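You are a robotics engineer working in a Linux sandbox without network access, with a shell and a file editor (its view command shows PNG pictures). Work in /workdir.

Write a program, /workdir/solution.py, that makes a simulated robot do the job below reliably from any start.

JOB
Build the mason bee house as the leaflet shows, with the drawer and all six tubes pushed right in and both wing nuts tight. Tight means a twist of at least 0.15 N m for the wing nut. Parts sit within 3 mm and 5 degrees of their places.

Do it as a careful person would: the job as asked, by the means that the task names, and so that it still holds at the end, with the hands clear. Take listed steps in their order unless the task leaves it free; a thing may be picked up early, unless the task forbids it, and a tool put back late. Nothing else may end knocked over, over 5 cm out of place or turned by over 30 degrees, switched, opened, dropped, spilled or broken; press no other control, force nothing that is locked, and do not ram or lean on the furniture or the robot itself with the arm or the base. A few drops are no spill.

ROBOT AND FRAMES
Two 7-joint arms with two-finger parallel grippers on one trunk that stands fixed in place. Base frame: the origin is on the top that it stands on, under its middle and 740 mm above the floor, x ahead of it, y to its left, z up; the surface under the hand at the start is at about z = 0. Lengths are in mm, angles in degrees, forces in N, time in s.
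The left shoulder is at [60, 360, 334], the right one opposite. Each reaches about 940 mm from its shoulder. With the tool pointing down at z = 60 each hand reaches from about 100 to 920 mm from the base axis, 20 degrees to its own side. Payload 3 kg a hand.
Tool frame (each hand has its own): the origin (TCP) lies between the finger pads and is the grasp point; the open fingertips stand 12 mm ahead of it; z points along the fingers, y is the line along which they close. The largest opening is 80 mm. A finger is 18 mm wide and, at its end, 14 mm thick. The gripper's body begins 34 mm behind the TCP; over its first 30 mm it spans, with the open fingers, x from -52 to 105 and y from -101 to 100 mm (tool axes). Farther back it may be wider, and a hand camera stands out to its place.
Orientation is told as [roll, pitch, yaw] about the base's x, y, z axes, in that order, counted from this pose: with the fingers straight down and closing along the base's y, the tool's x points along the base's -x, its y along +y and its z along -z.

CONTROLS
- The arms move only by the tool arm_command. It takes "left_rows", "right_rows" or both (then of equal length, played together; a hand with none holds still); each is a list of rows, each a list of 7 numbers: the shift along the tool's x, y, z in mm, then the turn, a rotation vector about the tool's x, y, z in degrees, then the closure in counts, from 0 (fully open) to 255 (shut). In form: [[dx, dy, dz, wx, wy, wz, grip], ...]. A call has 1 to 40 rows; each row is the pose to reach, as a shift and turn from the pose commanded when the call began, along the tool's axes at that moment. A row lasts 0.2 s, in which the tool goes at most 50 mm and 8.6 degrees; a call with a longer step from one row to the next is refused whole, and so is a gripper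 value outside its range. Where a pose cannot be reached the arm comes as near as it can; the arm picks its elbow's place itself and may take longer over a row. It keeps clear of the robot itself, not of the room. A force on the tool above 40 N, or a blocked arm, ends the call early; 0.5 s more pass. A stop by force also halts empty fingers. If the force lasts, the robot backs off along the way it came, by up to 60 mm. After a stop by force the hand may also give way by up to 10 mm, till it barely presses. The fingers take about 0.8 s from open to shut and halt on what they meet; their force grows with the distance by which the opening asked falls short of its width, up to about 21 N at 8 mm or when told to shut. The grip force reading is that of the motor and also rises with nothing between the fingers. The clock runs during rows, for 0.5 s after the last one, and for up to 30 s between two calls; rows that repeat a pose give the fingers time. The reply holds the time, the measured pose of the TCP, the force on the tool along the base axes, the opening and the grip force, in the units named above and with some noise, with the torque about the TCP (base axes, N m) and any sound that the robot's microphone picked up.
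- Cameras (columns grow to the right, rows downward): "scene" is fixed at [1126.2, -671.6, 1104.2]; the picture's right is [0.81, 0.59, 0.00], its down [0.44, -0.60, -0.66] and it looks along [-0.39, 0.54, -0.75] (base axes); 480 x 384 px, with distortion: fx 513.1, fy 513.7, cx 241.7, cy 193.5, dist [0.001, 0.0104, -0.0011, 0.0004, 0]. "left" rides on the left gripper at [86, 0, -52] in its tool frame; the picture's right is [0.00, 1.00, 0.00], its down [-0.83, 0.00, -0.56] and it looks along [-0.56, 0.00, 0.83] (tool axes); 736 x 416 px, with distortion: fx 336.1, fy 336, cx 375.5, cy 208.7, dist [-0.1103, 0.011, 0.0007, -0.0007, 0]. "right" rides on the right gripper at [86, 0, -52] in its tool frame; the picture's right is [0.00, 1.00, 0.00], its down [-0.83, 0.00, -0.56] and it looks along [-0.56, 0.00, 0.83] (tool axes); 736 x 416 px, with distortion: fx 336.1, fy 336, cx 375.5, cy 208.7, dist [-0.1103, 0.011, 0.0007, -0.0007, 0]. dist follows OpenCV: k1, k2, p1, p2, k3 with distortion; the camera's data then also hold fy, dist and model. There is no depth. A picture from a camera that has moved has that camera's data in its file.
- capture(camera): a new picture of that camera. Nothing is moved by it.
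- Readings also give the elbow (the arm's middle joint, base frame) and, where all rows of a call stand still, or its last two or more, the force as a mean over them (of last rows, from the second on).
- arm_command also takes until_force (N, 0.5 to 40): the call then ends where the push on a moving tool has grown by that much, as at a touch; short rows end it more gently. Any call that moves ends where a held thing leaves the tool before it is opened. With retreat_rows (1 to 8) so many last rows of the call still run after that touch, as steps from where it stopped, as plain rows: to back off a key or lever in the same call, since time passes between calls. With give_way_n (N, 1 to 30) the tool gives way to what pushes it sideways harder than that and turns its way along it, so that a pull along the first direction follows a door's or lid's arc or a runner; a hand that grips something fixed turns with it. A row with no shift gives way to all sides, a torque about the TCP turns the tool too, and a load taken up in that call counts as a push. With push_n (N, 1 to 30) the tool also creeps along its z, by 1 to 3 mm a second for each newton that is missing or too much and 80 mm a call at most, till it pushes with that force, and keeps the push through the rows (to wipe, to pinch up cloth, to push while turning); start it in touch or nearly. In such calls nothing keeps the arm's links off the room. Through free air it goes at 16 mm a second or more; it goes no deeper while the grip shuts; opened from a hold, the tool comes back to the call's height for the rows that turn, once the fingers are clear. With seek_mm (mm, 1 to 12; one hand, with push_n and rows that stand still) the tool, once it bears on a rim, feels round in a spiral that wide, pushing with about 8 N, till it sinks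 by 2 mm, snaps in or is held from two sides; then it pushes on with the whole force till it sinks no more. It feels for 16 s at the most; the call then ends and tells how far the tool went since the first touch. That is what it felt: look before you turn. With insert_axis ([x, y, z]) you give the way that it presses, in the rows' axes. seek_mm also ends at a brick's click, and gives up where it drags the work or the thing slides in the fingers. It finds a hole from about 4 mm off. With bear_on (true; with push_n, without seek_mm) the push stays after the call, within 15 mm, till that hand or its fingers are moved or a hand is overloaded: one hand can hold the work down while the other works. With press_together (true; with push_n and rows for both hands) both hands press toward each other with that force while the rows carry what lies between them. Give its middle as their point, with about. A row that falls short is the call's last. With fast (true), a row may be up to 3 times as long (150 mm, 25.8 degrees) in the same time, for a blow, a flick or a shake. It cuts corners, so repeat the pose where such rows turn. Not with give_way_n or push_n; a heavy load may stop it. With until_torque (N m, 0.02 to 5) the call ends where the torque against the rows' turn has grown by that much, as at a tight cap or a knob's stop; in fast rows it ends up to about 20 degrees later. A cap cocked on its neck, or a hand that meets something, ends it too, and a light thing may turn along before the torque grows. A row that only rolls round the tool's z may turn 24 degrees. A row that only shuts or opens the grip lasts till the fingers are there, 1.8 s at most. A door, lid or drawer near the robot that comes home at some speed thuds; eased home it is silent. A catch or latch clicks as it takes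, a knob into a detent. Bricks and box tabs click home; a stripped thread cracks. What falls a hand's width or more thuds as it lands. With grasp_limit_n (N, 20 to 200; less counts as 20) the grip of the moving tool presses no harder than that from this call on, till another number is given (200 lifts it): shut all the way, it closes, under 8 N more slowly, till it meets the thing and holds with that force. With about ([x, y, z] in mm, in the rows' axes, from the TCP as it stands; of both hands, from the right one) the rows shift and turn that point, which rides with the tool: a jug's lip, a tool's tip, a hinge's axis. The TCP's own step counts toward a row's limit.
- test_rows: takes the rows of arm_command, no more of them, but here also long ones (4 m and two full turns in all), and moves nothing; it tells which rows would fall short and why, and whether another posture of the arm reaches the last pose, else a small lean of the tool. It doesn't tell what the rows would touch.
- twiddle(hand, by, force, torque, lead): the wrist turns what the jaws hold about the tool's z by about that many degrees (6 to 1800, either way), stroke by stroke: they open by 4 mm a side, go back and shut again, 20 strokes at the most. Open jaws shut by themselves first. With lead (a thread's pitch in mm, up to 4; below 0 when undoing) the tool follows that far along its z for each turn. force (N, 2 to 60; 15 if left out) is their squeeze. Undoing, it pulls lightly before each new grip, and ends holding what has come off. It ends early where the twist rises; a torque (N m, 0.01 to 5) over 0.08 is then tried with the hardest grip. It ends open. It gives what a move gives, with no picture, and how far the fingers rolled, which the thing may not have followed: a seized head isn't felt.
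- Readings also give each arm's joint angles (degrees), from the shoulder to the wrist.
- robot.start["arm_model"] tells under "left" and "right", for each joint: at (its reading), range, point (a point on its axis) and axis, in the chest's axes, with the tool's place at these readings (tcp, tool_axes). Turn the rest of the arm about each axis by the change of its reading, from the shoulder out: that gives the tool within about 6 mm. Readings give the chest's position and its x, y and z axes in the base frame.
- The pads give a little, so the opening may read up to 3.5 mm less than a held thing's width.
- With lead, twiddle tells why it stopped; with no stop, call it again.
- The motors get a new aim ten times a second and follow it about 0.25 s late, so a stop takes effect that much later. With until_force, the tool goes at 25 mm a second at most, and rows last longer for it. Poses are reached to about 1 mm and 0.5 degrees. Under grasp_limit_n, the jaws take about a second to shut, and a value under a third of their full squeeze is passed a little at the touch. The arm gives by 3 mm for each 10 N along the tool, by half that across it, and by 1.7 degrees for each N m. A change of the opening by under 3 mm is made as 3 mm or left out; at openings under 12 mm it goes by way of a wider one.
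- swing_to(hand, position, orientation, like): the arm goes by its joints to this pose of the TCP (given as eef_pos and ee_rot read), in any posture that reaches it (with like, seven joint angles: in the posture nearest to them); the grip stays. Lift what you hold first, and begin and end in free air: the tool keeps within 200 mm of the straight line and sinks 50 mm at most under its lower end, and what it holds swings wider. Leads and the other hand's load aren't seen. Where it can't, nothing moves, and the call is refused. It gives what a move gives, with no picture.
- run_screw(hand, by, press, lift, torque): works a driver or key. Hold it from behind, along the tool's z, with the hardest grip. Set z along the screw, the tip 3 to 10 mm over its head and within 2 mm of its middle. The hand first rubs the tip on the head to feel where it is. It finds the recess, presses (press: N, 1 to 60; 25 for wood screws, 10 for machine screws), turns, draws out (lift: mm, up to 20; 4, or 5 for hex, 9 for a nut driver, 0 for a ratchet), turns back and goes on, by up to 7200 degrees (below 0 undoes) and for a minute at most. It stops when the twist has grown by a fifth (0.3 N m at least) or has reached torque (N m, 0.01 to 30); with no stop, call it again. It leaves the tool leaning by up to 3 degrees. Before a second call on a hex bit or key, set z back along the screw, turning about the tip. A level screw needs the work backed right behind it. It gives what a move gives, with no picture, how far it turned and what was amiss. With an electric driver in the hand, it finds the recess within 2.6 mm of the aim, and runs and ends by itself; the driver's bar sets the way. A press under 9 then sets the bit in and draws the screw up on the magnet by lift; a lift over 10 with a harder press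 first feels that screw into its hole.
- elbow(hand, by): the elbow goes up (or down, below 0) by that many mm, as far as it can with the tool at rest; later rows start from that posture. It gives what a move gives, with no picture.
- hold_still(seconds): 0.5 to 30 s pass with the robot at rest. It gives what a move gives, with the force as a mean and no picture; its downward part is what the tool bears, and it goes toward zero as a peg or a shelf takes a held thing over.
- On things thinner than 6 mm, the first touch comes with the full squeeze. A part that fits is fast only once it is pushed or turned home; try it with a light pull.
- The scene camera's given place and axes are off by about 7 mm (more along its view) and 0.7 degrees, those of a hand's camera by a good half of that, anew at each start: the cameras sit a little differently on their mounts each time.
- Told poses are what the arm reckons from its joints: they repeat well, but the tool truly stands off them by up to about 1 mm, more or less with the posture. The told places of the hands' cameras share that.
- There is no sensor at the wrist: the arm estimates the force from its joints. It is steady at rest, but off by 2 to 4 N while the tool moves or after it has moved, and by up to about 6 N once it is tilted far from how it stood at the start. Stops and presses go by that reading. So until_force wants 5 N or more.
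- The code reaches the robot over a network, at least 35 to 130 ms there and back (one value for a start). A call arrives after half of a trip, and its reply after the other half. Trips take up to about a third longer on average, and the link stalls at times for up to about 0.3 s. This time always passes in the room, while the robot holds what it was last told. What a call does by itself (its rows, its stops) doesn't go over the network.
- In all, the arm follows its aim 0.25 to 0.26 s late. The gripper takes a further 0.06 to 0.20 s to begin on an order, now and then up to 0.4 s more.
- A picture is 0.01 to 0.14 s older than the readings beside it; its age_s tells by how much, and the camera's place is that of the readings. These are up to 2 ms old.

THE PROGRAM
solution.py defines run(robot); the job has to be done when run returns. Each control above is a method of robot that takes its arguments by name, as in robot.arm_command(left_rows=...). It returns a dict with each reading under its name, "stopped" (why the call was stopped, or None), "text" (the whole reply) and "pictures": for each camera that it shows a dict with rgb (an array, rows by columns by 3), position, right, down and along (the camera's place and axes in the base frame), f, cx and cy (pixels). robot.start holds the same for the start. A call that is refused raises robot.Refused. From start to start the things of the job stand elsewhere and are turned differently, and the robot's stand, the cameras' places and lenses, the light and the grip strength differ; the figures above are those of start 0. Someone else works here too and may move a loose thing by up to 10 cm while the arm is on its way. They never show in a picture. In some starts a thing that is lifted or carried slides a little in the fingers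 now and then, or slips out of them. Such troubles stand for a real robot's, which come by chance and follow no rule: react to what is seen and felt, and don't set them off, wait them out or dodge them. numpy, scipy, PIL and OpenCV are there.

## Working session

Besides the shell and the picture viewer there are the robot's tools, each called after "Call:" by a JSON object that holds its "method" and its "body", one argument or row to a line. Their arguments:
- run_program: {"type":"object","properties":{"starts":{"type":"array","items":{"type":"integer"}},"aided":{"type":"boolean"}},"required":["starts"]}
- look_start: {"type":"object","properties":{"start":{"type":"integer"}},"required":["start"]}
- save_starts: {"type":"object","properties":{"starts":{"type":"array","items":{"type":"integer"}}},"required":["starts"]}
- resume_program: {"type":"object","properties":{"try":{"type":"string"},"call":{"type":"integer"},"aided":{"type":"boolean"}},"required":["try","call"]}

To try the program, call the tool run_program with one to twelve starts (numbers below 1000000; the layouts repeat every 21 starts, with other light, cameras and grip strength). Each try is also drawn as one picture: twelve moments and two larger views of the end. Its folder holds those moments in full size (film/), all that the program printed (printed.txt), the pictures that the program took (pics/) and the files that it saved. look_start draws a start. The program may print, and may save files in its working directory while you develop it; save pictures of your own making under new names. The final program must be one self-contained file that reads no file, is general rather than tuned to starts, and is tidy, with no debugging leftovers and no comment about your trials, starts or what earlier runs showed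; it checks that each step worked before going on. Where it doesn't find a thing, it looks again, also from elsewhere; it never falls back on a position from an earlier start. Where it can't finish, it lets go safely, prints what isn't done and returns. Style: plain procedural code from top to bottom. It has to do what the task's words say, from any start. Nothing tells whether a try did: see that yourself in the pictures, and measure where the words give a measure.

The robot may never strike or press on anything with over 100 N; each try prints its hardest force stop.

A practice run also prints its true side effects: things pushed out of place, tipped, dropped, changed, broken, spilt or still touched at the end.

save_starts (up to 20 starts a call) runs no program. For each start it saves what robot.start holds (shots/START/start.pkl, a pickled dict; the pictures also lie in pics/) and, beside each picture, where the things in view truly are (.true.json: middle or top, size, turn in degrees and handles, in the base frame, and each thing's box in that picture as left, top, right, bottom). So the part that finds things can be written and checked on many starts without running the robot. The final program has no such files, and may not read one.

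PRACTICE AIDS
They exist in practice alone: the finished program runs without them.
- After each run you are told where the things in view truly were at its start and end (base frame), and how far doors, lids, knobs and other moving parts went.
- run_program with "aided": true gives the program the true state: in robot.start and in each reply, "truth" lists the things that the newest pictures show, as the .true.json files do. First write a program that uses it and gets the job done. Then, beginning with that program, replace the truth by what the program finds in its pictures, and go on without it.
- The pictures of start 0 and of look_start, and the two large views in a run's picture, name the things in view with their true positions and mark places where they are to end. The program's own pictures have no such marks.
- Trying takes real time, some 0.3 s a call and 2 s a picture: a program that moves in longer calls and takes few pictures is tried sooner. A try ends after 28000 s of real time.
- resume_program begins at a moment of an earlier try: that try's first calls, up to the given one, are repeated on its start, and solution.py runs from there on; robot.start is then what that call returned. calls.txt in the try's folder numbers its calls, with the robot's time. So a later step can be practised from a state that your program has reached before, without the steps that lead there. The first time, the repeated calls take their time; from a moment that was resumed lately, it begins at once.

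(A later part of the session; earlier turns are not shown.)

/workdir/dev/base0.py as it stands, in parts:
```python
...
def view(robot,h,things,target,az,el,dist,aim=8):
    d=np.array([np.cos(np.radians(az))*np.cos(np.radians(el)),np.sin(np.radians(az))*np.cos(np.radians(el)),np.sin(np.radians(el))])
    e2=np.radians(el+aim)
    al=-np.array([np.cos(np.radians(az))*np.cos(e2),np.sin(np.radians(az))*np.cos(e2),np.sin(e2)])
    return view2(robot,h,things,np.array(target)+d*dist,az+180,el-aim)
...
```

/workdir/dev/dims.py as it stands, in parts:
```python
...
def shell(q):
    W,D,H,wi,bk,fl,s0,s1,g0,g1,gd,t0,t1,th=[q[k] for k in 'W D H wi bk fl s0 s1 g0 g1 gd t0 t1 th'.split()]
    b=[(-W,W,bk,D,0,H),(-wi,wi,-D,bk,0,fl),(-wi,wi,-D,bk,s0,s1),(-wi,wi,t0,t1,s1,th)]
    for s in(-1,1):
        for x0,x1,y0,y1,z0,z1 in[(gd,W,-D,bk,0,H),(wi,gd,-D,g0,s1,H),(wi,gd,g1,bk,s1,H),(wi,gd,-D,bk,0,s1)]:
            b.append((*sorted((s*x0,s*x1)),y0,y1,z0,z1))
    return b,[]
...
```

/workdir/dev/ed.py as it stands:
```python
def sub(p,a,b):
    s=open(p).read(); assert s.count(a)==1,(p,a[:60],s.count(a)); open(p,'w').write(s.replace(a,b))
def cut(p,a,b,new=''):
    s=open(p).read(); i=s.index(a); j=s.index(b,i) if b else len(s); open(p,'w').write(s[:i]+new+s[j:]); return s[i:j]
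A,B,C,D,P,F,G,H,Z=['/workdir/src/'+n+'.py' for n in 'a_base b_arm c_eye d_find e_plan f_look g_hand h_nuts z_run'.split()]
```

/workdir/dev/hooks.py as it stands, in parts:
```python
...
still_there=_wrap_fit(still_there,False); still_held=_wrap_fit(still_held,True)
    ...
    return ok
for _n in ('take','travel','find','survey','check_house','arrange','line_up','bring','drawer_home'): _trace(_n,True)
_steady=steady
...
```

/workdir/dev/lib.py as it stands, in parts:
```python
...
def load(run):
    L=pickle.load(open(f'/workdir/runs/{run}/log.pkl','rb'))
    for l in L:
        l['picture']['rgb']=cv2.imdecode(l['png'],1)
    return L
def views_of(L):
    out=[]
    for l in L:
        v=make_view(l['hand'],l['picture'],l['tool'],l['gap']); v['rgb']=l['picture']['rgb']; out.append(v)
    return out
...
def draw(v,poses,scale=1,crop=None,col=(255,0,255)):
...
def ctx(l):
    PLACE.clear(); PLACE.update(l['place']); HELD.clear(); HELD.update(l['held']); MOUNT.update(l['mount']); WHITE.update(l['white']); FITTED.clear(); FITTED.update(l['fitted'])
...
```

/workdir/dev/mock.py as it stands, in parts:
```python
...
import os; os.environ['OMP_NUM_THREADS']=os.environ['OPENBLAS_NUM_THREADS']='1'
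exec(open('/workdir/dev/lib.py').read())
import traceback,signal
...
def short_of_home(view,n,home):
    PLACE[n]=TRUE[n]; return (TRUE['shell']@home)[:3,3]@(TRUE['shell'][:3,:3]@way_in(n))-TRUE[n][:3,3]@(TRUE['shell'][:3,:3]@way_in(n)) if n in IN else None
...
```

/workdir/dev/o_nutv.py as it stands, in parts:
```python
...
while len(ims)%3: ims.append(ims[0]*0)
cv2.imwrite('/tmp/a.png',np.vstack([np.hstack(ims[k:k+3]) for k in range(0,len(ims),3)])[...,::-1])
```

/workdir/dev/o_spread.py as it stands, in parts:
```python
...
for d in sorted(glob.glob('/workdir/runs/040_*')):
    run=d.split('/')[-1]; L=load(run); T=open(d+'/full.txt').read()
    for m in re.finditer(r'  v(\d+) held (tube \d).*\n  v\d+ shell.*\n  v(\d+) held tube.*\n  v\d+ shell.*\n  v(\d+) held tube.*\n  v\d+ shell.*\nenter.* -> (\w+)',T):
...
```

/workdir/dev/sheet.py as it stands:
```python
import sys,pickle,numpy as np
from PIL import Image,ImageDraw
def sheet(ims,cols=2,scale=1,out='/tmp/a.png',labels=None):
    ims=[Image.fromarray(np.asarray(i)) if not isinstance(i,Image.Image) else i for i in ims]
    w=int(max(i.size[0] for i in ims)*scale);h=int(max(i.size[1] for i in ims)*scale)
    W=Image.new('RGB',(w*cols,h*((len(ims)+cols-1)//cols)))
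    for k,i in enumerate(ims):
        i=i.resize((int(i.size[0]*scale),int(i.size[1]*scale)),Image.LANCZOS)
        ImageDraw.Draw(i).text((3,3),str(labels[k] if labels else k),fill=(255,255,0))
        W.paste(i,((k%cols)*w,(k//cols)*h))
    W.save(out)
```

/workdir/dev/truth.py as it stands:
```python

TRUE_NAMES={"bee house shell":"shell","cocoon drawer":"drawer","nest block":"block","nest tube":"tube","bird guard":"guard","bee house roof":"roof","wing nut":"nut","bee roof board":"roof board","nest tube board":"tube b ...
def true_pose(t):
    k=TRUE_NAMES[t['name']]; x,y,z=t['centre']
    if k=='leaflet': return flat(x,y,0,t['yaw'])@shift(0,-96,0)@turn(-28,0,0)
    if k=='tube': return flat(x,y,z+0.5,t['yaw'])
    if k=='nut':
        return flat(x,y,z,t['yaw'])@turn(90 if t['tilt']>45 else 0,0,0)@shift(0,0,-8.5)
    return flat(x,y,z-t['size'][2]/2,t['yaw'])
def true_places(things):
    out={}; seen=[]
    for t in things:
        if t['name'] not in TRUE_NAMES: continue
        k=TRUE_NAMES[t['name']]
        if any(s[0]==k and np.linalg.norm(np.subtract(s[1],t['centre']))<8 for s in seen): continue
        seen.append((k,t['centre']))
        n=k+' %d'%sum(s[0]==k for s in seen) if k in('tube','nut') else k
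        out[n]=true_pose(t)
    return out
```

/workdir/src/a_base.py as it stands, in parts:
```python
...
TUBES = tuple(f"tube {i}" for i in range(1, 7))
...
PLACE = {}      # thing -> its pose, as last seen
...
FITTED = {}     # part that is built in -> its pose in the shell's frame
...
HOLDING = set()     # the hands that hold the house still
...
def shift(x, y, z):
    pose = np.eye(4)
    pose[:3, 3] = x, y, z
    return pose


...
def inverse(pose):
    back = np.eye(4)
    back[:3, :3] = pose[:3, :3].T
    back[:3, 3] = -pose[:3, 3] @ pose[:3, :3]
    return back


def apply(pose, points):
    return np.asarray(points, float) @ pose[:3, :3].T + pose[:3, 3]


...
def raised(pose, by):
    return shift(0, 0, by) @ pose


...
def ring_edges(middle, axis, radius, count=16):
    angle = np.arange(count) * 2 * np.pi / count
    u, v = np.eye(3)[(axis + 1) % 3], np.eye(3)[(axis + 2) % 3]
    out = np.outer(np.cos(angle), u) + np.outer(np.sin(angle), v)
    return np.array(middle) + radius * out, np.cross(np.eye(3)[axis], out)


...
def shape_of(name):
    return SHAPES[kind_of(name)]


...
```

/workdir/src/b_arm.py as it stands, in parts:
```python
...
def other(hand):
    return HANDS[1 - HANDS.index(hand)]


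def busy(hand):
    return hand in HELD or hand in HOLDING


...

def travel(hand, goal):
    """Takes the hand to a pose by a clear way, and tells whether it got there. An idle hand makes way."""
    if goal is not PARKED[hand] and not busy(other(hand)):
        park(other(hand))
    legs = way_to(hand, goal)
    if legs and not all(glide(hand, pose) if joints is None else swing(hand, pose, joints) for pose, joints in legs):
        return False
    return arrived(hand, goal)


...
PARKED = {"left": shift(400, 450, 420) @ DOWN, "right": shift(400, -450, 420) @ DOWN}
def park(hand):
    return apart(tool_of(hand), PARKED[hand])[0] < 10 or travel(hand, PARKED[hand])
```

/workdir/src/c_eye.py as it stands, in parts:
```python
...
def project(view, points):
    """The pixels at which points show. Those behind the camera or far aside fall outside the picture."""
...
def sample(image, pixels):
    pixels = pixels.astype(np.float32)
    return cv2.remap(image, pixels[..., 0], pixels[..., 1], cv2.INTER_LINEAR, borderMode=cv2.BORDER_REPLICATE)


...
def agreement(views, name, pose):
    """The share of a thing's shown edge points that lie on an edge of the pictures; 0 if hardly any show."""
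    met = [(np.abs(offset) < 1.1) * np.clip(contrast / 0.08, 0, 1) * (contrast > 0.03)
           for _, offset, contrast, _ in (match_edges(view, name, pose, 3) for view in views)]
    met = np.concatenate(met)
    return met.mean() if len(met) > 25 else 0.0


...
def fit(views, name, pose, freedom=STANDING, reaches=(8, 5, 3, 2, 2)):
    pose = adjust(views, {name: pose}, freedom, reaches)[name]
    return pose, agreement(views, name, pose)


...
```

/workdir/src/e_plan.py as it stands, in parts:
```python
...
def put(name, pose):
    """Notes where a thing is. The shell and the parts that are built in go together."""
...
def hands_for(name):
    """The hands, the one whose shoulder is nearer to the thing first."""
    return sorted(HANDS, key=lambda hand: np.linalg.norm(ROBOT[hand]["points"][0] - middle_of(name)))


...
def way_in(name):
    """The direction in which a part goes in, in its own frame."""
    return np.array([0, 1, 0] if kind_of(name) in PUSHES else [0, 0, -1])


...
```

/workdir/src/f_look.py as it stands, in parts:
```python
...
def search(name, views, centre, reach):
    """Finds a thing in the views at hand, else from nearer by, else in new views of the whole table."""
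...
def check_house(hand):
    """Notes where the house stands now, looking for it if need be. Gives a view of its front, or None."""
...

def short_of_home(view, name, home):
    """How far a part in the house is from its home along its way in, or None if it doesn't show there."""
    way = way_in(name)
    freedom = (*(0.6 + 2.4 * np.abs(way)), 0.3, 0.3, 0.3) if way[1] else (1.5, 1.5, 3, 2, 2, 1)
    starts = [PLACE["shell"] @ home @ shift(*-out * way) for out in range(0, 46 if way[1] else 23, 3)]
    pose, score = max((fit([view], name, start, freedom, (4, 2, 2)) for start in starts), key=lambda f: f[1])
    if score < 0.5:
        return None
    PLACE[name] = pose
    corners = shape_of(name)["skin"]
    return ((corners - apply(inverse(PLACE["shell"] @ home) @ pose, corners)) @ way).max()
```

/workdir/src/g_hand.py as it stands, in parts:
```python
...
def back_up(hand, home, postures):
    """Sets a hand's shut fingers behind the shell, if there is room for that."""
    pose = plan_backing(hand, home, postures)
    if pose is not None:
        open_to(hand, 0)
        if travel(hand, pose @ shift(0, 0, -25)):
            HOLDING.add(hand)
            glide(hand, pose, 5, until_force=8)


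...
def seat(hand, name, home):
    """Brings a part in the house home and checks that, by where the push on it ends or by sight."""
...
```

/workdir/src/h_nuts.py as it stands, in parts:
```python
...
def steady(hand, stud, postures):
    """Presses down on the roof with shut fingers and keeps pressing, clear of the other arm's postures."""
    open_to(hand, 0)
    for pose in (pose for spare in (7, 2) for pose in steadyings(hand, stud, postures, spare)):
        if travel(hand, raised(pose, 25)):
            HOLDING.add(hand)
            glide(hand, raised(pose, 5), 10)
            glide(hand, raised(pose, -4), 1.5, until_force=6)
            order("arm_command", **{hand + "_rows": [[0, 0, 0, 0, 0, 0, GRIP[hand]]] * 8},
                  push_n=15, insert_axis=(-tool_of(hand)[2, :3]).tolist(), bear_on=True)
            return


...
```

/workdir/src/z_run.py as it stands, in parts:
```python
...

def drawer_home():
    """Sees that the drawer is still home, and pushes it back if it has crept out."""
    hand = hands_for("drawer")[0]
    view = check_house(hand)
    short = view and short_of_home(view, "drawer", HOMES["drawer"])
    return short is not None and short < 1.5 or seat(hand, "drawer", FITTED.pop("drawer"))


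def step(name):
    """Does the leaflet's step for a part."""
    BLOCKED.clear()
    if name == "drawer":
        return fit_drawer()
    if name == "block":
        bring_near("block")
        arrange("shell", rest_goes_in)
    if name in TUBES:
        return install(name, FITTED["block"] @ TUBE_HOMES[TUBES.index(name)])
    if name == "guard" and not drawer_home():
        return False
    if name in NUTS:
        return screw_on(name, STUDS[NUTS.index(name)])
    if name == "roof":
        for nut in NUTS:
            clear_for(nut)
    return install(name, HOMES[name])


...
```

```bash
cd /workdir && grep -n "^c3[1-6][0-9] " runs/041_start120/moves.txt | cut -c1-330 | sed 's/q\[[^]]*\] //'; cat dev/lib.py | head -60
```

```text
170:c310 arm_c r True [531.6, -195.1, 74.8] [0.0, 36.8, -77.0] F[-2.2, -4.4, 1.4] g11.8  []
171:c312 arm_c r True [529.5, -185.3, 75.2] [-0.2, 37.3, -76.6] F[-0.8, -3.4, 1.8] g11.8  []
172:c315 arm_c r True [517.2, -136.5, 74.7] [0.3, 37.4, -76.1] F[-1.4, -3.9, -1.4] g11.8  []
173:c316 arm_c r True [516.9, -135.6, 74.7] [0.4, 37.2, -76.0] F[-2.4, -4.8, 1.1] g19.8  []
174:c317 arm_c r True [523.3, -160.0, 75.4] [0.4, 37.2, -76.0] F[-4.3, -1.6, 1.0] g19.8  []
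175:c320 arm_c r True [523.2, -159.7, 75.2] [0.4, 37.2, -76.0] F[-4.4, -1.5, 1.1] g0.0  []
176:c321 arm_c r True [518.9, -160.2, 63.7] [0.1, 58.1, -75.9] F[-4.3, -4.2, 2.7] g0.0  []
177:c322 arm_c r True [507.9, -113.5, 63.8] [0.0, 58.0, -76.0] F[-4.3, -5.4, 2.7] g0.0  []
178:c325 arm_c r True [515.4, -143.0, 63.7] [0.0, 58.0, -76.0] F[-3.1, -2.8, 0.7] g0.0  []
179:c326 arm_c r True [515.1, -142.8, 63.5] [0.0, 58.0, -76.0] F[-3.1, -2.8, 1.7] g0.0  []
180:c327 arm_c r True [512.1, -122.6, 62.9] [0.0, 58.1, -75.0] F[-4.7, -4.1, 2.7] g0.0  []
181:c328 arm_c l True [400.1, 450.1, 419.7] [-0.2, 0.0, -0.1] F[0.4, -0.7, 1.1] g0.0  []
182:c329 arm_c r True [401.1, -448.8, 422.2] [-0.4, -0.1, 0.3] F[-1.0, 0.4, 0.9] g0.0  []
183:c330 swing l True [460.0, 77.3, 88.9] [0.0, 55.3, 105.7] F[-0.3, -0.9, 2.0] g0.0 [27, 18, 0, 143, 119, 43, 21] []
184:c331 arm_c l True [466.8, 57.9, 74.5] [0.2, 54.8, 105.7] F[1.3, 1.8, 2.5] g0.0  []
185:c332 arm_c r True [416.5, -393.8, 368.3] [4.6, 7.9, -9.8] F[-2.1, -1.2, 1.5] g0.0  []
186:c333 arm_c r True [432.0, -338.2, 313.2] [8.8, 16.7, -19.5] F[-1.1, -0.9, 1.5] g0.0  []
187:c334 arm_c r True [448.0, -281.8, 257.9] [11.1, 25.7, -28.8] F[-3.2, -3.3, 2.4] g0.0  []
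188:c335 arm_c r True [463.3, -225.8, 202.9] [11.6, 35.7, -39.4] F[-3.9, -2.8, 2.9] g0.0  []
189:c336 arm_c r True [478.5, -169.7, 147.5] [10.2, 45.3, -50.5] F[-3.8, -3.0, 2.1] g0.0  []
190:c337 arm_c r True [494.0, -114.0, 93.2] [5.1, 53.9, -64.7] F[-3.5, -3.5, 2.0] g0.0  []
191:c338 arm_c r False [505.9, -96.8, 74.1] [1.7, 57.4, -73.1] F[-4.0, -5.2, 6.0] g0.0  ["stopped in row 20 (right hand): the force on the tool changed by as much as was asked; the commanded pose now lies on the row's line, as far along as the tool got"]
192:c341 arm_c r True [513.1, -125.2, 72.4] [1.4, 57.5, -73.2] F[-1.9, -2.5, 1.8] g0.0  []
193:c342 arm_c l True [459.1, 89.8, 95.2] [0.3, 54.4, 105.8] F[0.6, -0.8, 2.7] g0.0  []
194:c343 swing l True [399.7, 450.6, 420.1] [0.0, -0.3, 0.1] F[0.7, -0.4, 1.5] g0.0 [-16, -38, 1, 141, 1, 77, -15] []
195:c344 arm_c r True [509.9, -228.6, 169.1] [0.3, 58.0, -74.5] F[-3.2, -3.4, 2.3] g0.0  []
196:c347 arm_c r True [509.8, -228.5, 169.0] [0.3, 58.0, -74.5] F[-3.0, -2.9, 2.0] g0.0  []
197:c348 swing r True [516.2, -113.5, 129.8] [-0.1, 58.2, -73.5] F[-3.7, -2.9, 2.1] g0.0 [14, 23, -1, 128, 70, 65, 33] []
198:c349 arm_c r True [515.2, -113.2, 63.3] [0.1, 57.8, -73.2] F[-2.7, -4.9, 2.5] g0.0  []
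199:c350 arm_c l True [399.8, 450.4, 420.1] [0.0, -0.2, 0.2] F[0.6, 0.1, 1.6] g0.0  []
200:c351 arm_c r True [515.5, -113.4, 130.1] [0.2, 57.7, -73.2] F[-3.7, -3.7, 2.0] g0.0  []
201:c352 swing r True [399.6, -450.2, 419.6] [0.2, 0.0, -0.2] F[0.4, 0.7, -0.8] g0.0 [-15, -38, 0, 141, 0, 77, -15] []
202:c353 swing l True [460.9, 82.2, 87.6] [0.0, 54.9, 106.9] F[0.1, -0.3, 1.8] g0.0 [27, 17, 0, 143, 120, 44, 20] []
203:c354 arm_c l True [467.6, 63.5, 75.3] [0.0, 54.9, 106.8] F[0.8, -0.5, 3.3] g0.0  []
204:c355 arm_c r True [415.6, -394.5, 365.8] [5.0, 7.8, -9.8] F[-1.8, -0.7, -0.3] g0.0  []
205:c356 arm_c r True [431.6, -337.9, 311.5] [8.5, 16.3, -18.7] F[-2.1, -2.0, 0.2] g0.0  []
206:c357 arm_c r True [447.2, -281.2, 256.9] [10.7, 25.6, -28.3] F[-1.3, -2.9, 1.2] g0.0  []
207:c358 arm_c r True [463.0, -224.0, 203.4] [11.7, 34.7, -37.9] F[-2.2, -3.7, 1.6] g0.0  []
208:c359 arm_c r True [478.1, -168.3, 149.4] [9.7, 43.8, -49.1] F[-3.7, -3.5, 3.3] g0.0  []
209:c360 arm_c r True [494.3, -111.6, 94.5] [5.3, 52.9, -62.6] F[-2.5, -2.9, 2.3] g0.0  []
210:c361 arm_c r False [503.7, -91.6, 79.1] [3.6, 56.6, -68.7] F[-4.2, -4.2, -0.4] g0.0  ["stopped in row 19 (right hand): the force on the tool changed by as much as was asked; the commanded pose now lies on the row's line, as far along as the tool got"]
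211:c364 arm_c r True [512.6, -120.6, 79.3] [3.6, 56.5, -68.7] F[-3.3, -2.5, 1.3] g0.0  []
212:c365 arm_c l True [458.6, 93.1, 95.2] [-0.1, 54.9, 106.8] F[1.0, -0.3, 1.0] g0.0  []
213:c366 swing l True [400.0, 450.4, 420.2] [0.1, -0.1, -0.1] F[1.5, -0.2, 0.6] g0.0 [-16, -38, 1, 141, 1, 77, -15] []
214:c367 swing r True [524.4, -218.2, 169.1] [0.0, 57.8, -72.0] F[-4.8, -1.4, 1.5] g0.0 [1, 18, -1, 128, 57, 74, 34] []
import sys,pickle,glob,json,time
sys.path.insert(0,'/workdir/dev')
from sheet import sheet
for f in sorted(glob.glob('/workdir/src/[a-z]_*.py')): exec(compile(open(f).read(),f,'exec'))
def load(run):
    L=pickle.load(open(f'/workdir/runs/{run}/log.pkl','rb'))
    for l in L:
        l['picture']['rgb']=cv2.imdecode(l['png'],1)
    return L
def views_of(L):
    out=[]
    for l in L:
        v=make_view(l['hand'],l['picture'],l['tool'],l['gap']); v['rgb']=l['picture']['rgb']; out.append(v)
    return out
for h in HANDS: MOUNT[h]=np.eye(4)
def show(p): return f"({p[0,3]:.1f},{p[1,3]:.1f},{p[2,3]:.1f}|{' '.join(f'{a:.1f}' for a in Rotation.from_matrix(p[:3,:3]).as_euler('xyz',degrees=True))})"
exec(open('/workdir/dev/truth.py').read())
def truth(start):
    th=[]
    for f in glob.glob(f'/workdir/shots/{start%21}/pics/*.true.json'): th+=json.load(open(f))['things']
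    return true_places(th)
def draw(v,poses,scale=1,crop=None,col=(255,0,255)):
    im=cv2.resize(v['rgb'],None,fx=scale,fy=scale,interpolation=cv2.INTER_CUBIC) if scale!=1 else v['rgb'].copy()
    for n,p in poses.items():
        pts,_=shown_edges(v,n,p)
        for x,y in (project(v,pts)+0.5)*scale-0.5:
            cv2.circle(im,(int(round(x)),int(round(y))),0 if scale<2 else 1,col,-1)
    if crop is not None:
        x,y,w,h=[int(c*scale) for c in crop]; x=max(0,min(x,im.shape[1]-w)); y=max(0,min(y,im.shape[0]-h)); im=im[y:y+h,x:x+w]
    return im
def setup(start):
    st=pickle.load(open(f'/workdir/shots/{start}/start.pkl','rb'))
    ROBOT['now']=dict(st); PLACE.clear(); FITTED.clear(); HELD.clear()
    for h,s in zip(HANDS,(1,-1)):
        ROBOT[h]=read_arm(st,h); ROBOT[h]['parked']=ROBOT['now'][h+'_joint angles']=solve(h,PARKED[h])
    PLACE.update(truth(start))
    PLACE.setdefault('leaflet',flat(280,0,0,90)@RECLINED)
    if 'tube board' not in PLACE:
        c=np.mean([middle_of(n) for n in TUBES],0); PLACE['tube board']=flat(*c[:2],0,yaw_of(PLACE['tube 1']))@shift(0,88,0)
    PLACE['rack']=PLACE['tube board']
def ctx(l):
    PLACE.clear(); PLACE.update(l['place']); HELD.clear(); HELD.update(l['held']); MOUNT.update(l['mount']); WHITE.update(l['white']); FITTED.clear(); FITTED.update(l['fitted'])
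def overlay(L,i,names=None,**k):
    l=L[i]; ctx(l); v=views_of([l])[0]; P={n:p for n,p in PLACE.items() if n not in BOARDS+('leaflet','rack') and (names is None or n in names)}
    if l['hand'] in HELD: n,g=HELD[l['hand']]; P[n]=l['tool']@g
    return draw(v,P,**k)
def state(run,i):
    """log + arms of a run, with the state at view i"""
    L=load(run); st=pickle.loads(list(pickle.load(open(f'/workdir/runs/{run}/states.pkl','rb')).values())[0])
    setup(0); ROBOT.update(st[-2]); ctx(L[i]); h=L[i]['hand']
    for k in HANDS: ROBOT['now'][k+'_joint angles']=ROBOT[k]['parked']
    ROBOT['now'][h+'_joint angles']=solve(h,L[i]['tool'],spare=0); ROBOT['now'][h+'_finger_gap']=L[i]['gap']
    return L
```

```bash
cd /workdir && cat > /tmp/e1.py <<'EOF'
import sys; sys.path.insert(0,'/workdir/dev')
from ed import *
sub(B,'''def travel(hand, goal):
    """Takes the hand to a pose by a clear way, and tells whether it got there. An idle hand makes way."""
    if goal is not PARKED[hand] and not busy(other(hand)):''','''def travel(hand, goal, alone=True):
    """Takes the hand to a pose by a clear way, and tells whether it got there. If it works alone, the other makes way."""
    if alone and not busy(other(hand)):''')
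sub(B,'or travel(hand, PARKED[hand])','or travel(hand, PARKED[hand], alone=False)')
sub(G,'if travel(hand, pose @ shift(0, 0, -25)):','if travel(hand, pose @ shift(0, 0, -25), alone=False):')
sub(H,'''        if travel(hand, raised(pose, 25)):
            HOLDING''','''        if travel(hand, raised(pose, 25), alone=False):
            HOLDING''')
EOF
python /tmp/e1.py; cat > dev/o_home.py <<'EOF'
exec(open('/workdir/dev/lib.py').read())
import re,os
for d in sorted(glob.glob('/workdir/runs/04[01]_start*'))+sorted(glob.glob('/workdir/runs/039_start*')):
    t=open(d+'/full.txt').read(); m=re.search(r'MARK tube 6.*\n(?:.*\n)*?\s+v(\d+) shell.*\nshort_of_home\(drawer\)',t)
    if not m: continue
    i=int(m.group(1)); L=load(os.path.basename(d)); ctx(L[i]); v=views_of([L[i]])[0]; still_there(v,'shell')
    out=[]
    for n in ('drawer',*TUBES):
        s=short_of_home(v,n,FITTED[n]); a=agreement([v],n,PLACE[n]); out.append('  None     ' if s is None else f'{s:5.1f}({a:.2f})'); put('shell',PLACE['shell'])
    print(os.path.basename(d),i,*out,flush=True)
    if '120' in d: cv2.imwrite('/tmp/a.png',cv2.resize(np.vstack([v['rgb'],draw(v,{'shell':PLACE['shell']})]),None,fx=1.5,fy=1.5)[...,::-1])
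EOF
python dev/o_home.py
```

```text
040_start108 67   0.5(0.85)   5.7(0.72)  -2.7(0.68)  -2.5(0.60)  23.6(0.66)  16.2(0.62)  19.6(0.61)
040_start109 70   0.0(0.84)  -2.5(0.68)  -2.5(0.68)   0.3(0.54)  -2.4(0.69)   6.5(0.59)   7.6(0.51)
040_start110 75   0.2(0.79)   7.1(0.75)  -2.1(0.70)   2.0(0.57)  -2.2(0.71)  17.3(0.58)  20.4(0.51)
040_start111 91   0.3(0.95)  -1.5(0.68)  -2.0(0.68)   1.6(0.61)  -1.7(0.62)  21.8(0.68)  21.1(0.51)
040_start112 93   0.9(0.96)  -1.5(0.77)  -2.1(0.71)   8.5(0.71)  19.0(0.66)   1.0(0.62)   6.6(0.51)
040_start113 67   0.3(0.95)  -2.1(0.84)  -1.5(0.61)  -1.7(0.74)  12.3(0.62)   5.9(0.57)  20.8(0.55)
040_start121 103   0.7(0.92)  -3.2(0.72)  -2.6(0.77)   0.4(0.68)  23.2(0.61)  20.9(0.60)  16.4(0.56)
041_start115 70   0.4(0.91)  -1.3(0.73)  -1.6(0.71)  -1.1(0.68)  -1.3(0.59)  17.1(0.68)  -1.1(0.60)
041_start116 81   0.9(0.80)  -2.0(0.74)  -2.1(0.65)  -2.5(0.67)  -2.3(0.67)   None       19.2(0.58)
041_start117 79   0.8(0.91)  34.2(0.67)  -1.5(0.54)   3.2(0.57)  10.5(0.59)  -2.0(0.63)  10.5(0.54)
041_start119 69   0.2(0.85)  -2.2(0.68)  -1.5(0.59)   1.4(0.59)  -2.1(0.63)   6.1(0.58)   None     
041_start120 73   1.0(0.92)   1.6(0.70)  14.0(0.79)  -0.8(0.78)  -1.9(0.77)  -1.3(0.58)  24.5(0.60)
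041_start122 69   0.2(0.82)  -2.3(0.73)   1.1(0.62)   5.7(0.59)  -2.6(0.76)  16.7(0.57)   4.1(0.56)
039_start101 69   0.1(0.91)  31.9(0.72)  -0.7(0.67)  32.0(0.58)  -2.1(0.64)  13.2(0.57)   3.6(0.62)
039_start103 76   0.6(0.86)   2.4(0.74)   6.5(0.64)   2.8(0.83)   9.3(0.76)  13.3(0.70)  16.5(0.71)
039_start104 67   0.2(0.93)  -2.1(0.73)   6.1(0.59)  -0.0(0.52)  -3.2(0.69)  20.6(0.59)   6.3(0.55)
039_start107 170   2.9(0.88)   5.5(0.58)  -2.5(0.51)   None        3.3(0.60)  12.1(0.65)  -0.6(0.53)
```

View /tmp/a.png

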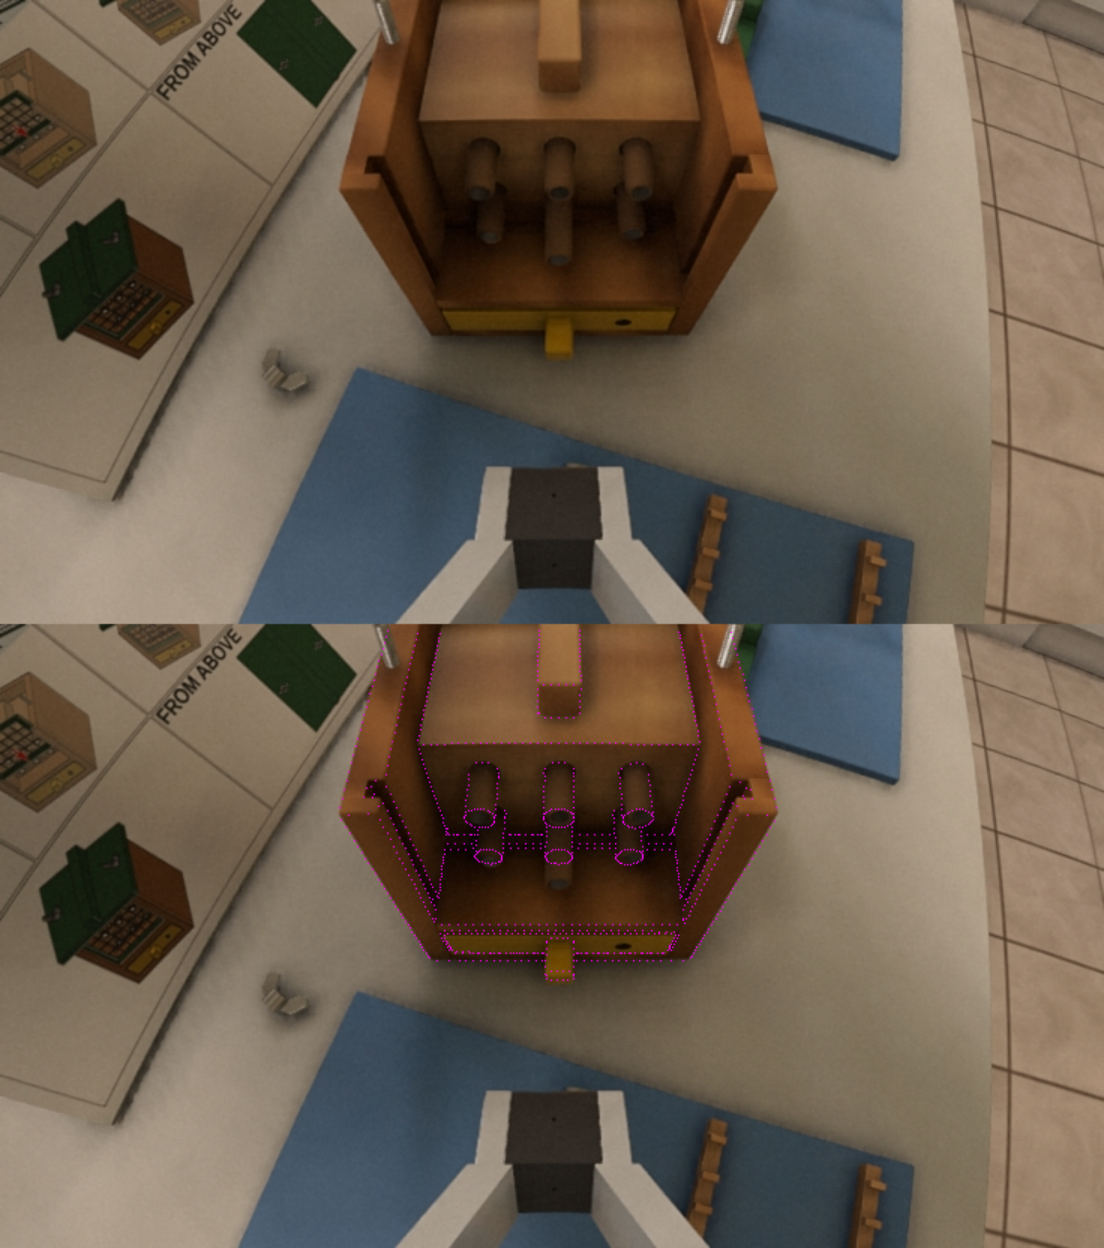

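```bash
cd /workdir && cat > dev/o_home.py <<'EOF'
exec(open('/workdir/dev/lib.py').read())
import re,os
def mouth(view,pose):
    outs=np.arange(-4,9,0.25)
    def grey(radii):
        pts=np.vstack([ring_edges((0,-60,0),1,r)[0] for r in radii])
        t=sample(view['tint'],project(view,apply(pose,pts-outs[:,None,None]*(0,1,0))))
        return (t[...,1]-t[...,0]).mean(1)
    s=grey((1,2,3,4))-grey((6.5,7.5))
    return outs[s.argmax()],s.max()
for d in sorted(glob.glob('/workdir/runs/04[01]_start*'))+sorted(glob.glob('/workdir/runs/039_start*')):
    t=open(d+'/full.txt').read(); m=re.search(r'MARK tube 6.*\n(?:.*\n)*?\s+v(\d+) shell.*\nshort_of_home\(drawer\)',t)
    if not m: continue
    i=int(m.group(1)); L=load(os.path.basename(d)); ctx(L[i]); v=views_of([L[i]])[0]; still_there(v,'shell')
    print(os.path.basename(d),i,*['%5.1f(%.2f)'%mouth(v,PLACE[n]) for n in TUBES],flush=True)
EOF
python dev/o_home.py
```

```text
040_start108 67  -0.8(0.52)  -1.0(0.52)  -1.0(0.45)  -0.8(0.48)  -0.8(0.44)  -0.8(0.47)
040_start109 70  -0.5(0.56)  -0.8(0.51)  -0.5(0.49)  -0.8(0.50)  -0.8(0.49)   0.0(0.49)
040_start110 75   0.0(0.50)  -0.2(0.49)  -0.5(0.49)  -0.2(0.44)  -0.2(0.41)  -0.5(0.45)
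040_start111 91  -0.2(0.46)  -0.2(0.44)  -0.5(0.42)  -0.2(0.43)  -0.8(0.38)  -0.5(0.33)
040_start112 93   0.0(0.56)  -0.2(0.49)  -0.5(0.41)   0.0(0.39)  -0.5(0.38)  -0.2(0.35)
040_start113 67  -0.2(0.46)  -0.2(0.56)  -0.2(0.47)  -0.5(0.46)  -0.2(0.38)  -0.2(0.38)
040_start121 103  -1.2(0.36)  -1.0(0.50)  -1.0(0.44)  -1.2(0.33)  -0.5(0.40)  -1.5(0.35)
041_start115 70   0.5(0.45)   0.5(0.47)   0.2(0.44)   0.2(0.39)  -0.2(0.40)   0.0(0.44)
041_start116 81  -0.2(0.50)  -0.8(0.43)  -0.5(0.38)  -0.8(0.37)  -0.2(0.43)  -0.2(0.47)
041_start117 79  -0.2(0.50)  -0.8(0.43)  -0.8(0.44)  -0.2(0.44)  -0.8(0.43)  -0.8(0.46)
041_start119 69  -0.2(0.54)  -0.5(0.55)  -0.2(0.52)   0.0(0.50)   0.0(0.48)   0.0(0.42)
041_start120 73   2.8(0.50)   6.0(0.08)   0.8(0.46)   0.0(0.44)  -0.5(0.38)  -0.5(0.33)
041_start122 69  -0.5(0.54)  -0.8(0.49)  -0.8(0.56)  -0.8(0.44)  -0.8(0.47)  -1.0(0.49)
039_start101 69  -1.2(0.53)  -1.5(0.47)  -1.0(0.47)  -1.2(0.46)  -1.2(0.49)  -0.2(0.45)
039_start103 76  -1.5(0.52)  -1.2(0.45)  -1.0(0.44)  -1.8(0.32)  -1.2(0.32)  -0.5(0.28)
039_start104 67  -0.8(0.43)  -1.2(0.41)  -1.2(0.40)  -1.2(0.48)  -1.0(0.45)  -1.8(0.48)
039_start107 170  -0.5(0.56)  -1.0(0.54)  -0.8(0.50)  -1.0(0.52)  -1.0(0.53)  -1.8(0.49)
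```

```bash
cd /workdir && cat > /tmp/e1.py <<'EOF'
import sys; sys.path.insert(0,'/workdir/dev')
from ed import *
cut(F,'def short_of_home(view, name, home):',None,'''def by_mouth(view, name, home):
    """The pose of a tube that sticks in the block, found by its mouth, which is greyer than its wall. Or None."""
    outs = np.arange(-4, 45, 0.25)[:, None, None] * (0, -1, 0)
    greys = []
    for radii in ((1, 2, 3, 4), (6.5, 7.5)):
        pixels = project(view, apply(home, np.vstack([ring_edges((0, -60, 0), 1, r)[0] for r in radii]) + outs))
        greys.append(sample(view["tint"], pixels).mean(1) @ (-1, 1))
    score = greys[0] - greys[1]
    for twin in set(TUBES) & set(FITTED) - {name}:
        score[np.linalg.norm(pixels.mean(1) - project(view, apply(PLACE[twin], (0, -60, 0))), axis=1) < 7] = 0
    return home @ shift(*outs[score.argmax(), 0]) if score.max() > 0.2 else None


def by_edges(view, name, home):
    """The pose of a part on its way into the house, or None."""
    way = way_in(name)
    freedom = (*(0.6 + 2.4 * np.abs(way)), 0.3, 0.3, 0.3) if way[1] else (1.5, 1.5, 3, 2, 2, 1)
    starts = [home @ shift(*-out * way) for out in range(0, 46 if way[1] else 23, 3)]
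    pose, score = max((fit([view], name, start, freedom, (4, 2, 2)) for start in starts), key=lambda entry: entry[1])
    return pose if score >= 0.5 else None


def short_of_home(view, name, home):
    """How far a part in the house is from its home along its way in, or None if it doesn't show there."""
    home = PLACE["shell"] @ home
    pose = (by_mouth if name in TUBES else by_edges)(view, name, home)
    if pose is None:
        return None
    PLACE[name] = pose
    corners = shape_of(name)["skin"]
    return ((corners - apply(inverse(home) @ pose, corners)) @ way_in(name)).max()
''')
cut(Z,'def drawer_home():','def step(name):','''def all_home():
    """Sees that the drawer and the tubes are still home, and pushes back what has crept out."""
    view = check_house(hands_for("drawer")[0])
    shorts = {name: view and short_of_home(view, name, FITTED[name]) for name in ("drawer", *TUBES)}
    for name, short in shorts.items():
        if short is None or short > 1.5:
            home = FITTED.pop(name)
            PLACE[name] = PLACE["shell"] @ home @ shift(0, -(short or 20), 0)
            if not seat(hands_for(name)[0], name, home):
                return False
    put("shell", PLACE["shell"])
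    return True


''')
sub(Z,'not drawer_home()','not all_home()')
sub('dev/hooks.py',"'drawer_home'","'all_home'")
EOF
python /tmp/e1.py; cat > dev/o_home.py <<'EOF'
exec(open('/workdir/dev/lib.py').read())
import re,os
for d in sorted(glob.glob('/workdir/runs/04[01]_start*'))+sorted(glob.glob('/workdir/runs/039_start*')):
    t=open(d+'/full.txt').read(); m=re.search(r'MARK tube 6.*\n(?:.*\n)*?\s+v(\d+) shell.*\nshort_of_home\(drawer\)',t)
    if not m: continue
    i=int(m.group(1)); L=load(os.path.basename(d)); ctx(L[i]); v=views_of([L[i]])[0]; still_there(v,'shell')
    print(os.path.basename(d),i,*[None if s is None else '%5.1f'%s for s in [short_of_home(v,n,FITTED[n]) for n in TUBES]],flush=True)
EOF
python dev/o_home.py; sed -n '/MARK tube 5/,/MARK guard/p' runs/041_start116/full.txt | cut -c1-140; grep -n "plan_place\|move(\|take(" runs/041_start116/full.txt | cut -c1-150
```

```text
040_start108 67  -0.7  -1.0  -1.0  -0.7  -0.7  -0.7
040_start109 70  -0.5  -0.7  -0.5  -0.7  -0.8   0.0
040_start110 75   0.0  -0.3  -0.5  -0.2  -0.2  -0.5
040_start111 91  -0.2  -0.2  -0.5  -0.2  -0.7  -0.5
040_start112 93   0.0  -0.2  -0.5   0.0  -0.5  -0.2
040_start113 67  -0.2  -0.2  -0.2  -0.5  -0.2  -0.2
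040_start121 103  -1.3  -1.0  -1.0  -1.2  -0.5  -1.5
041_start115 70   0.5   0.5   0.3   0.3  -0.2   0.0
041_start116 81  -0.2  -0.7  -0.5  -0.7  -0.2  -0.2
041_start117 79  -0.2  -0.7  -0.8  -0.2  -0.7  -0.7
041_start119 69  -0.2  -0.5  -0.2   0.0   0.0   0.0
041_start120 73   2.8  15.5   0.8   0.0  -0.5  -0.5
041_start122 69  -0.5  -0.7  -0.7  -0.7  -0.7  -1.0
039_start101 69  -1.2  -1.5  -1.0  -1.2  -1.2  -0.2
039_start103 76  -1.5  -1.2  -1.0  -1.7  -1.2  -0.5
039_start104 67  -0.7  -1.2  -1.2  -1.2  -1.0  -1.7
039_start107 170  -0.5  -1.0  -0.7  -1.0  -1.0  -1.7
MARK tube 5 call=443 t=623.8
plan_place tube 6 (631.8,-95.1,22.5|0.0 0.0 89.9) -> (632.3,-127.3,22.4|0.0 0.0 90.0) right lift 16 0s
  v64 tube 6 (-0.3,-2.3,-0.2|0.2 0.0 -0.1) 0.68
  v65 tube 6 (0.3,1.5,-0.1|0.0 0.0 -0.2) 0.98
move(tube 6,right) -> True c462
plan_place tube 6 (630.8,-127.0,22.3|0.1 0.0 89.8) -> (632.3,-127.3,22.4|0.0 0.0 90.0) right lift 16 0s
arrange(tube 6) -> False c462
plan_place shell (533.5,59.4,0.3|-0.0 0.0 -0.1) -> (446.7,42.4,0.0|0.0 0.0 15.0) left lift 7 3s
  v66 shell (-0.7,0.3,0.0|0.0 0.0 0.1) 0.83
  v67 shell (0.1,-2.2,0.4|-0.0 0.0 -0.0) 0.84
move(shell,left) -> True c483
plan_place shell (447.4,40.3,0.4|-0.0 0.0 14.9) -> (446.7,42.4,0.0|0.0 0.0 15.0) left lift 7 1s
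arrange(shell) -> False c483
find_again(tube 6) -> True c495
plan_place tube 6 (631.8,-126.7,22.3|0.0 0.0 89.9) -> (632.3,-127.3,22.4|0.0 0.0 90.0) right lift 16 0s
arrange(tube 6) -> False c495
plan_place shell (447.4,40.3,0.4|-0.0 0.0 14.9) -> (446.7,42.4,0.0|0.0 0.0 15.0) left lift 7 1s
arrange(shell) -> False c495
find_again(tube 6) -> True c506
  v74 tube 6 (0.2,-0.2,0.0|0.0 0.0 -0.1) 0.89
  v75 held tube 6 (-0.5,1.1,-0.0|0.0 -0.0 0.1) 0.98
  v76 held tube 6 (0.1,0.0,-0.0|0.0 0.0 -0.1) 0.95
  v76 shell (0.6,-0.0,-0.9|0.0 -0.0 0.4) 0.79
  v77 held tube 6 (0.1,-0.0,-0.0|0.0 0.0 -0.1) 0.97
  v77 shell (0.3,-0.0,-0.2|0.0 0.0 -0.1) 0.60
  v78 held tube 6 (0.1,0.0,-0.0|0.0 0.0 -0.1) 0.94
  v78 shell (0.1,0.0,0.1|0.0 0.0 -0.2) 0.60
enter(right,tube 6) -> True c545
  v79 tube 6 (-0.0,0.3,-0.1|0.1 0.0 -0.1) 0.82
  v80 shell (-0.1,-0.1,0.2|0.0 -0.0 -0.1) 0.68
push_in(right,tube 6) = -0.5 c555
MARK tube 6 call=555 t=786.9
  v81 shell (0.2,0.1,-0.3|-0.0 -0.0 -0.0) 0.75
short_of_home(drawer) = 0.9 c558
  v82 guard (-0.0,0.1,0.1|0.2 0.1 -0.4) 0.92
  v83 held guard (-0.2,0.1,4.4|0.7 0.9 -0.0) 0.85
  v84 held guard (-1.1,-0.1,0.7|-0.0 0.9 0.0) 0.90
  v84 shell (-1.1,0.4,0.0|-0.0 0.0 0.2) 0.82
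  v85 held guard (0.3,-0.3,0.7|-0.1 0.0 -0.0) 0.90
  v85 shell (0.3,-0.2,0.3|0.0 -0.0 -0.1) 0.81
  v86 held guard (0.8,0.1,-0.4|0.0 -0.9 0.0) 0.91
  v86 shell (0.2,0.1,0.0|0.0 -0.0 0.2) 0.80
enter(left,guard) -> True c598
  v87 shell (0.4,-0.4,-0.4|-0.0 0.0 -0.2) 0.84
short_of_home(guard) = -0.3 c603
MARK guard call=603 t=850.9
4:plan_place drawer (667.1,278.1,8.6|-0.1 0.0 -169.4) -> (640.8,273.3,8.0|0.0 0.0 -90.0) left lift 7 1s
7:move(drawer,left) -> True c59
8:plan_place shell (526.0,53.9,0.3|0.1 0.0 -24.1) -> (531.8,59.3,0.0|0.0 0.0 105.0) left lift 7 2s
11:move(shell,left) -> True c79
25:plan_place shell (529.7,57.7,-0.4|-0.0 0.0 104.8) -> (531.8,59.3,0.0|0.0 0.0 -0.0) left lift 7 4s
28:move(shell,left) -> True c153
29:plan_place shell (532.7,59.0,0.8|-0.0 -0.0 0.3) -> (531.8,59.3,0.0|0.0 0.0 -0.0) left lift 7 4s
108:plan_place tube 6 (631.8,-95.1,22.5|0.0 0.0 89.9) -> (632.3,-127.3,22.4|0.0 0.0 90.0) right lift 16 0s
111:move(tube 6,right) -> True c462
112:plan_place tube 6 (630.8,-127.0,22.3|0.1 0.0 89.8) -> (632.3,-127.3,22.4|0.0 0.0 90.0) right lift 16 0s
114:plan_place shell (533.5,59.4,0.3|-0.0 0.0 -0.1) -> (446.7,42.4,0.0|0.0 0.0 15.0) left lift 7 3s
117:move(shell,left) -> True c483
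118:plan_place shell (447.4,40.3,0.4|-0.0 0.0 14.9) -> (446.7,42.4,0.0|0.0 0.0 15.0) left lift 7 1s
121:plan_place tube 6 (631.8,-126.7,22.3|0.0 0.0 89.9) -> (632.3,-127.3,22.4|0.0 0.0 90.0) right lift 16 0s
123:plan_place shell (447.4,40.3,0.4|-0.0 0.0 14.9) -> (446.7,42.4,0.0|0.0 0.0 15.0) left lift 7 1s
153:plan_place nut 1 (500.0,-105.3,8.0|0.0 0.0 90.8) -> (494.1,-124.2,8.0|0.0 0.0 90.7) right lift 7 2s
167:    if not move(name, *plan) and not find_again(name):
172:    if not take(hand, name, grasp):
```

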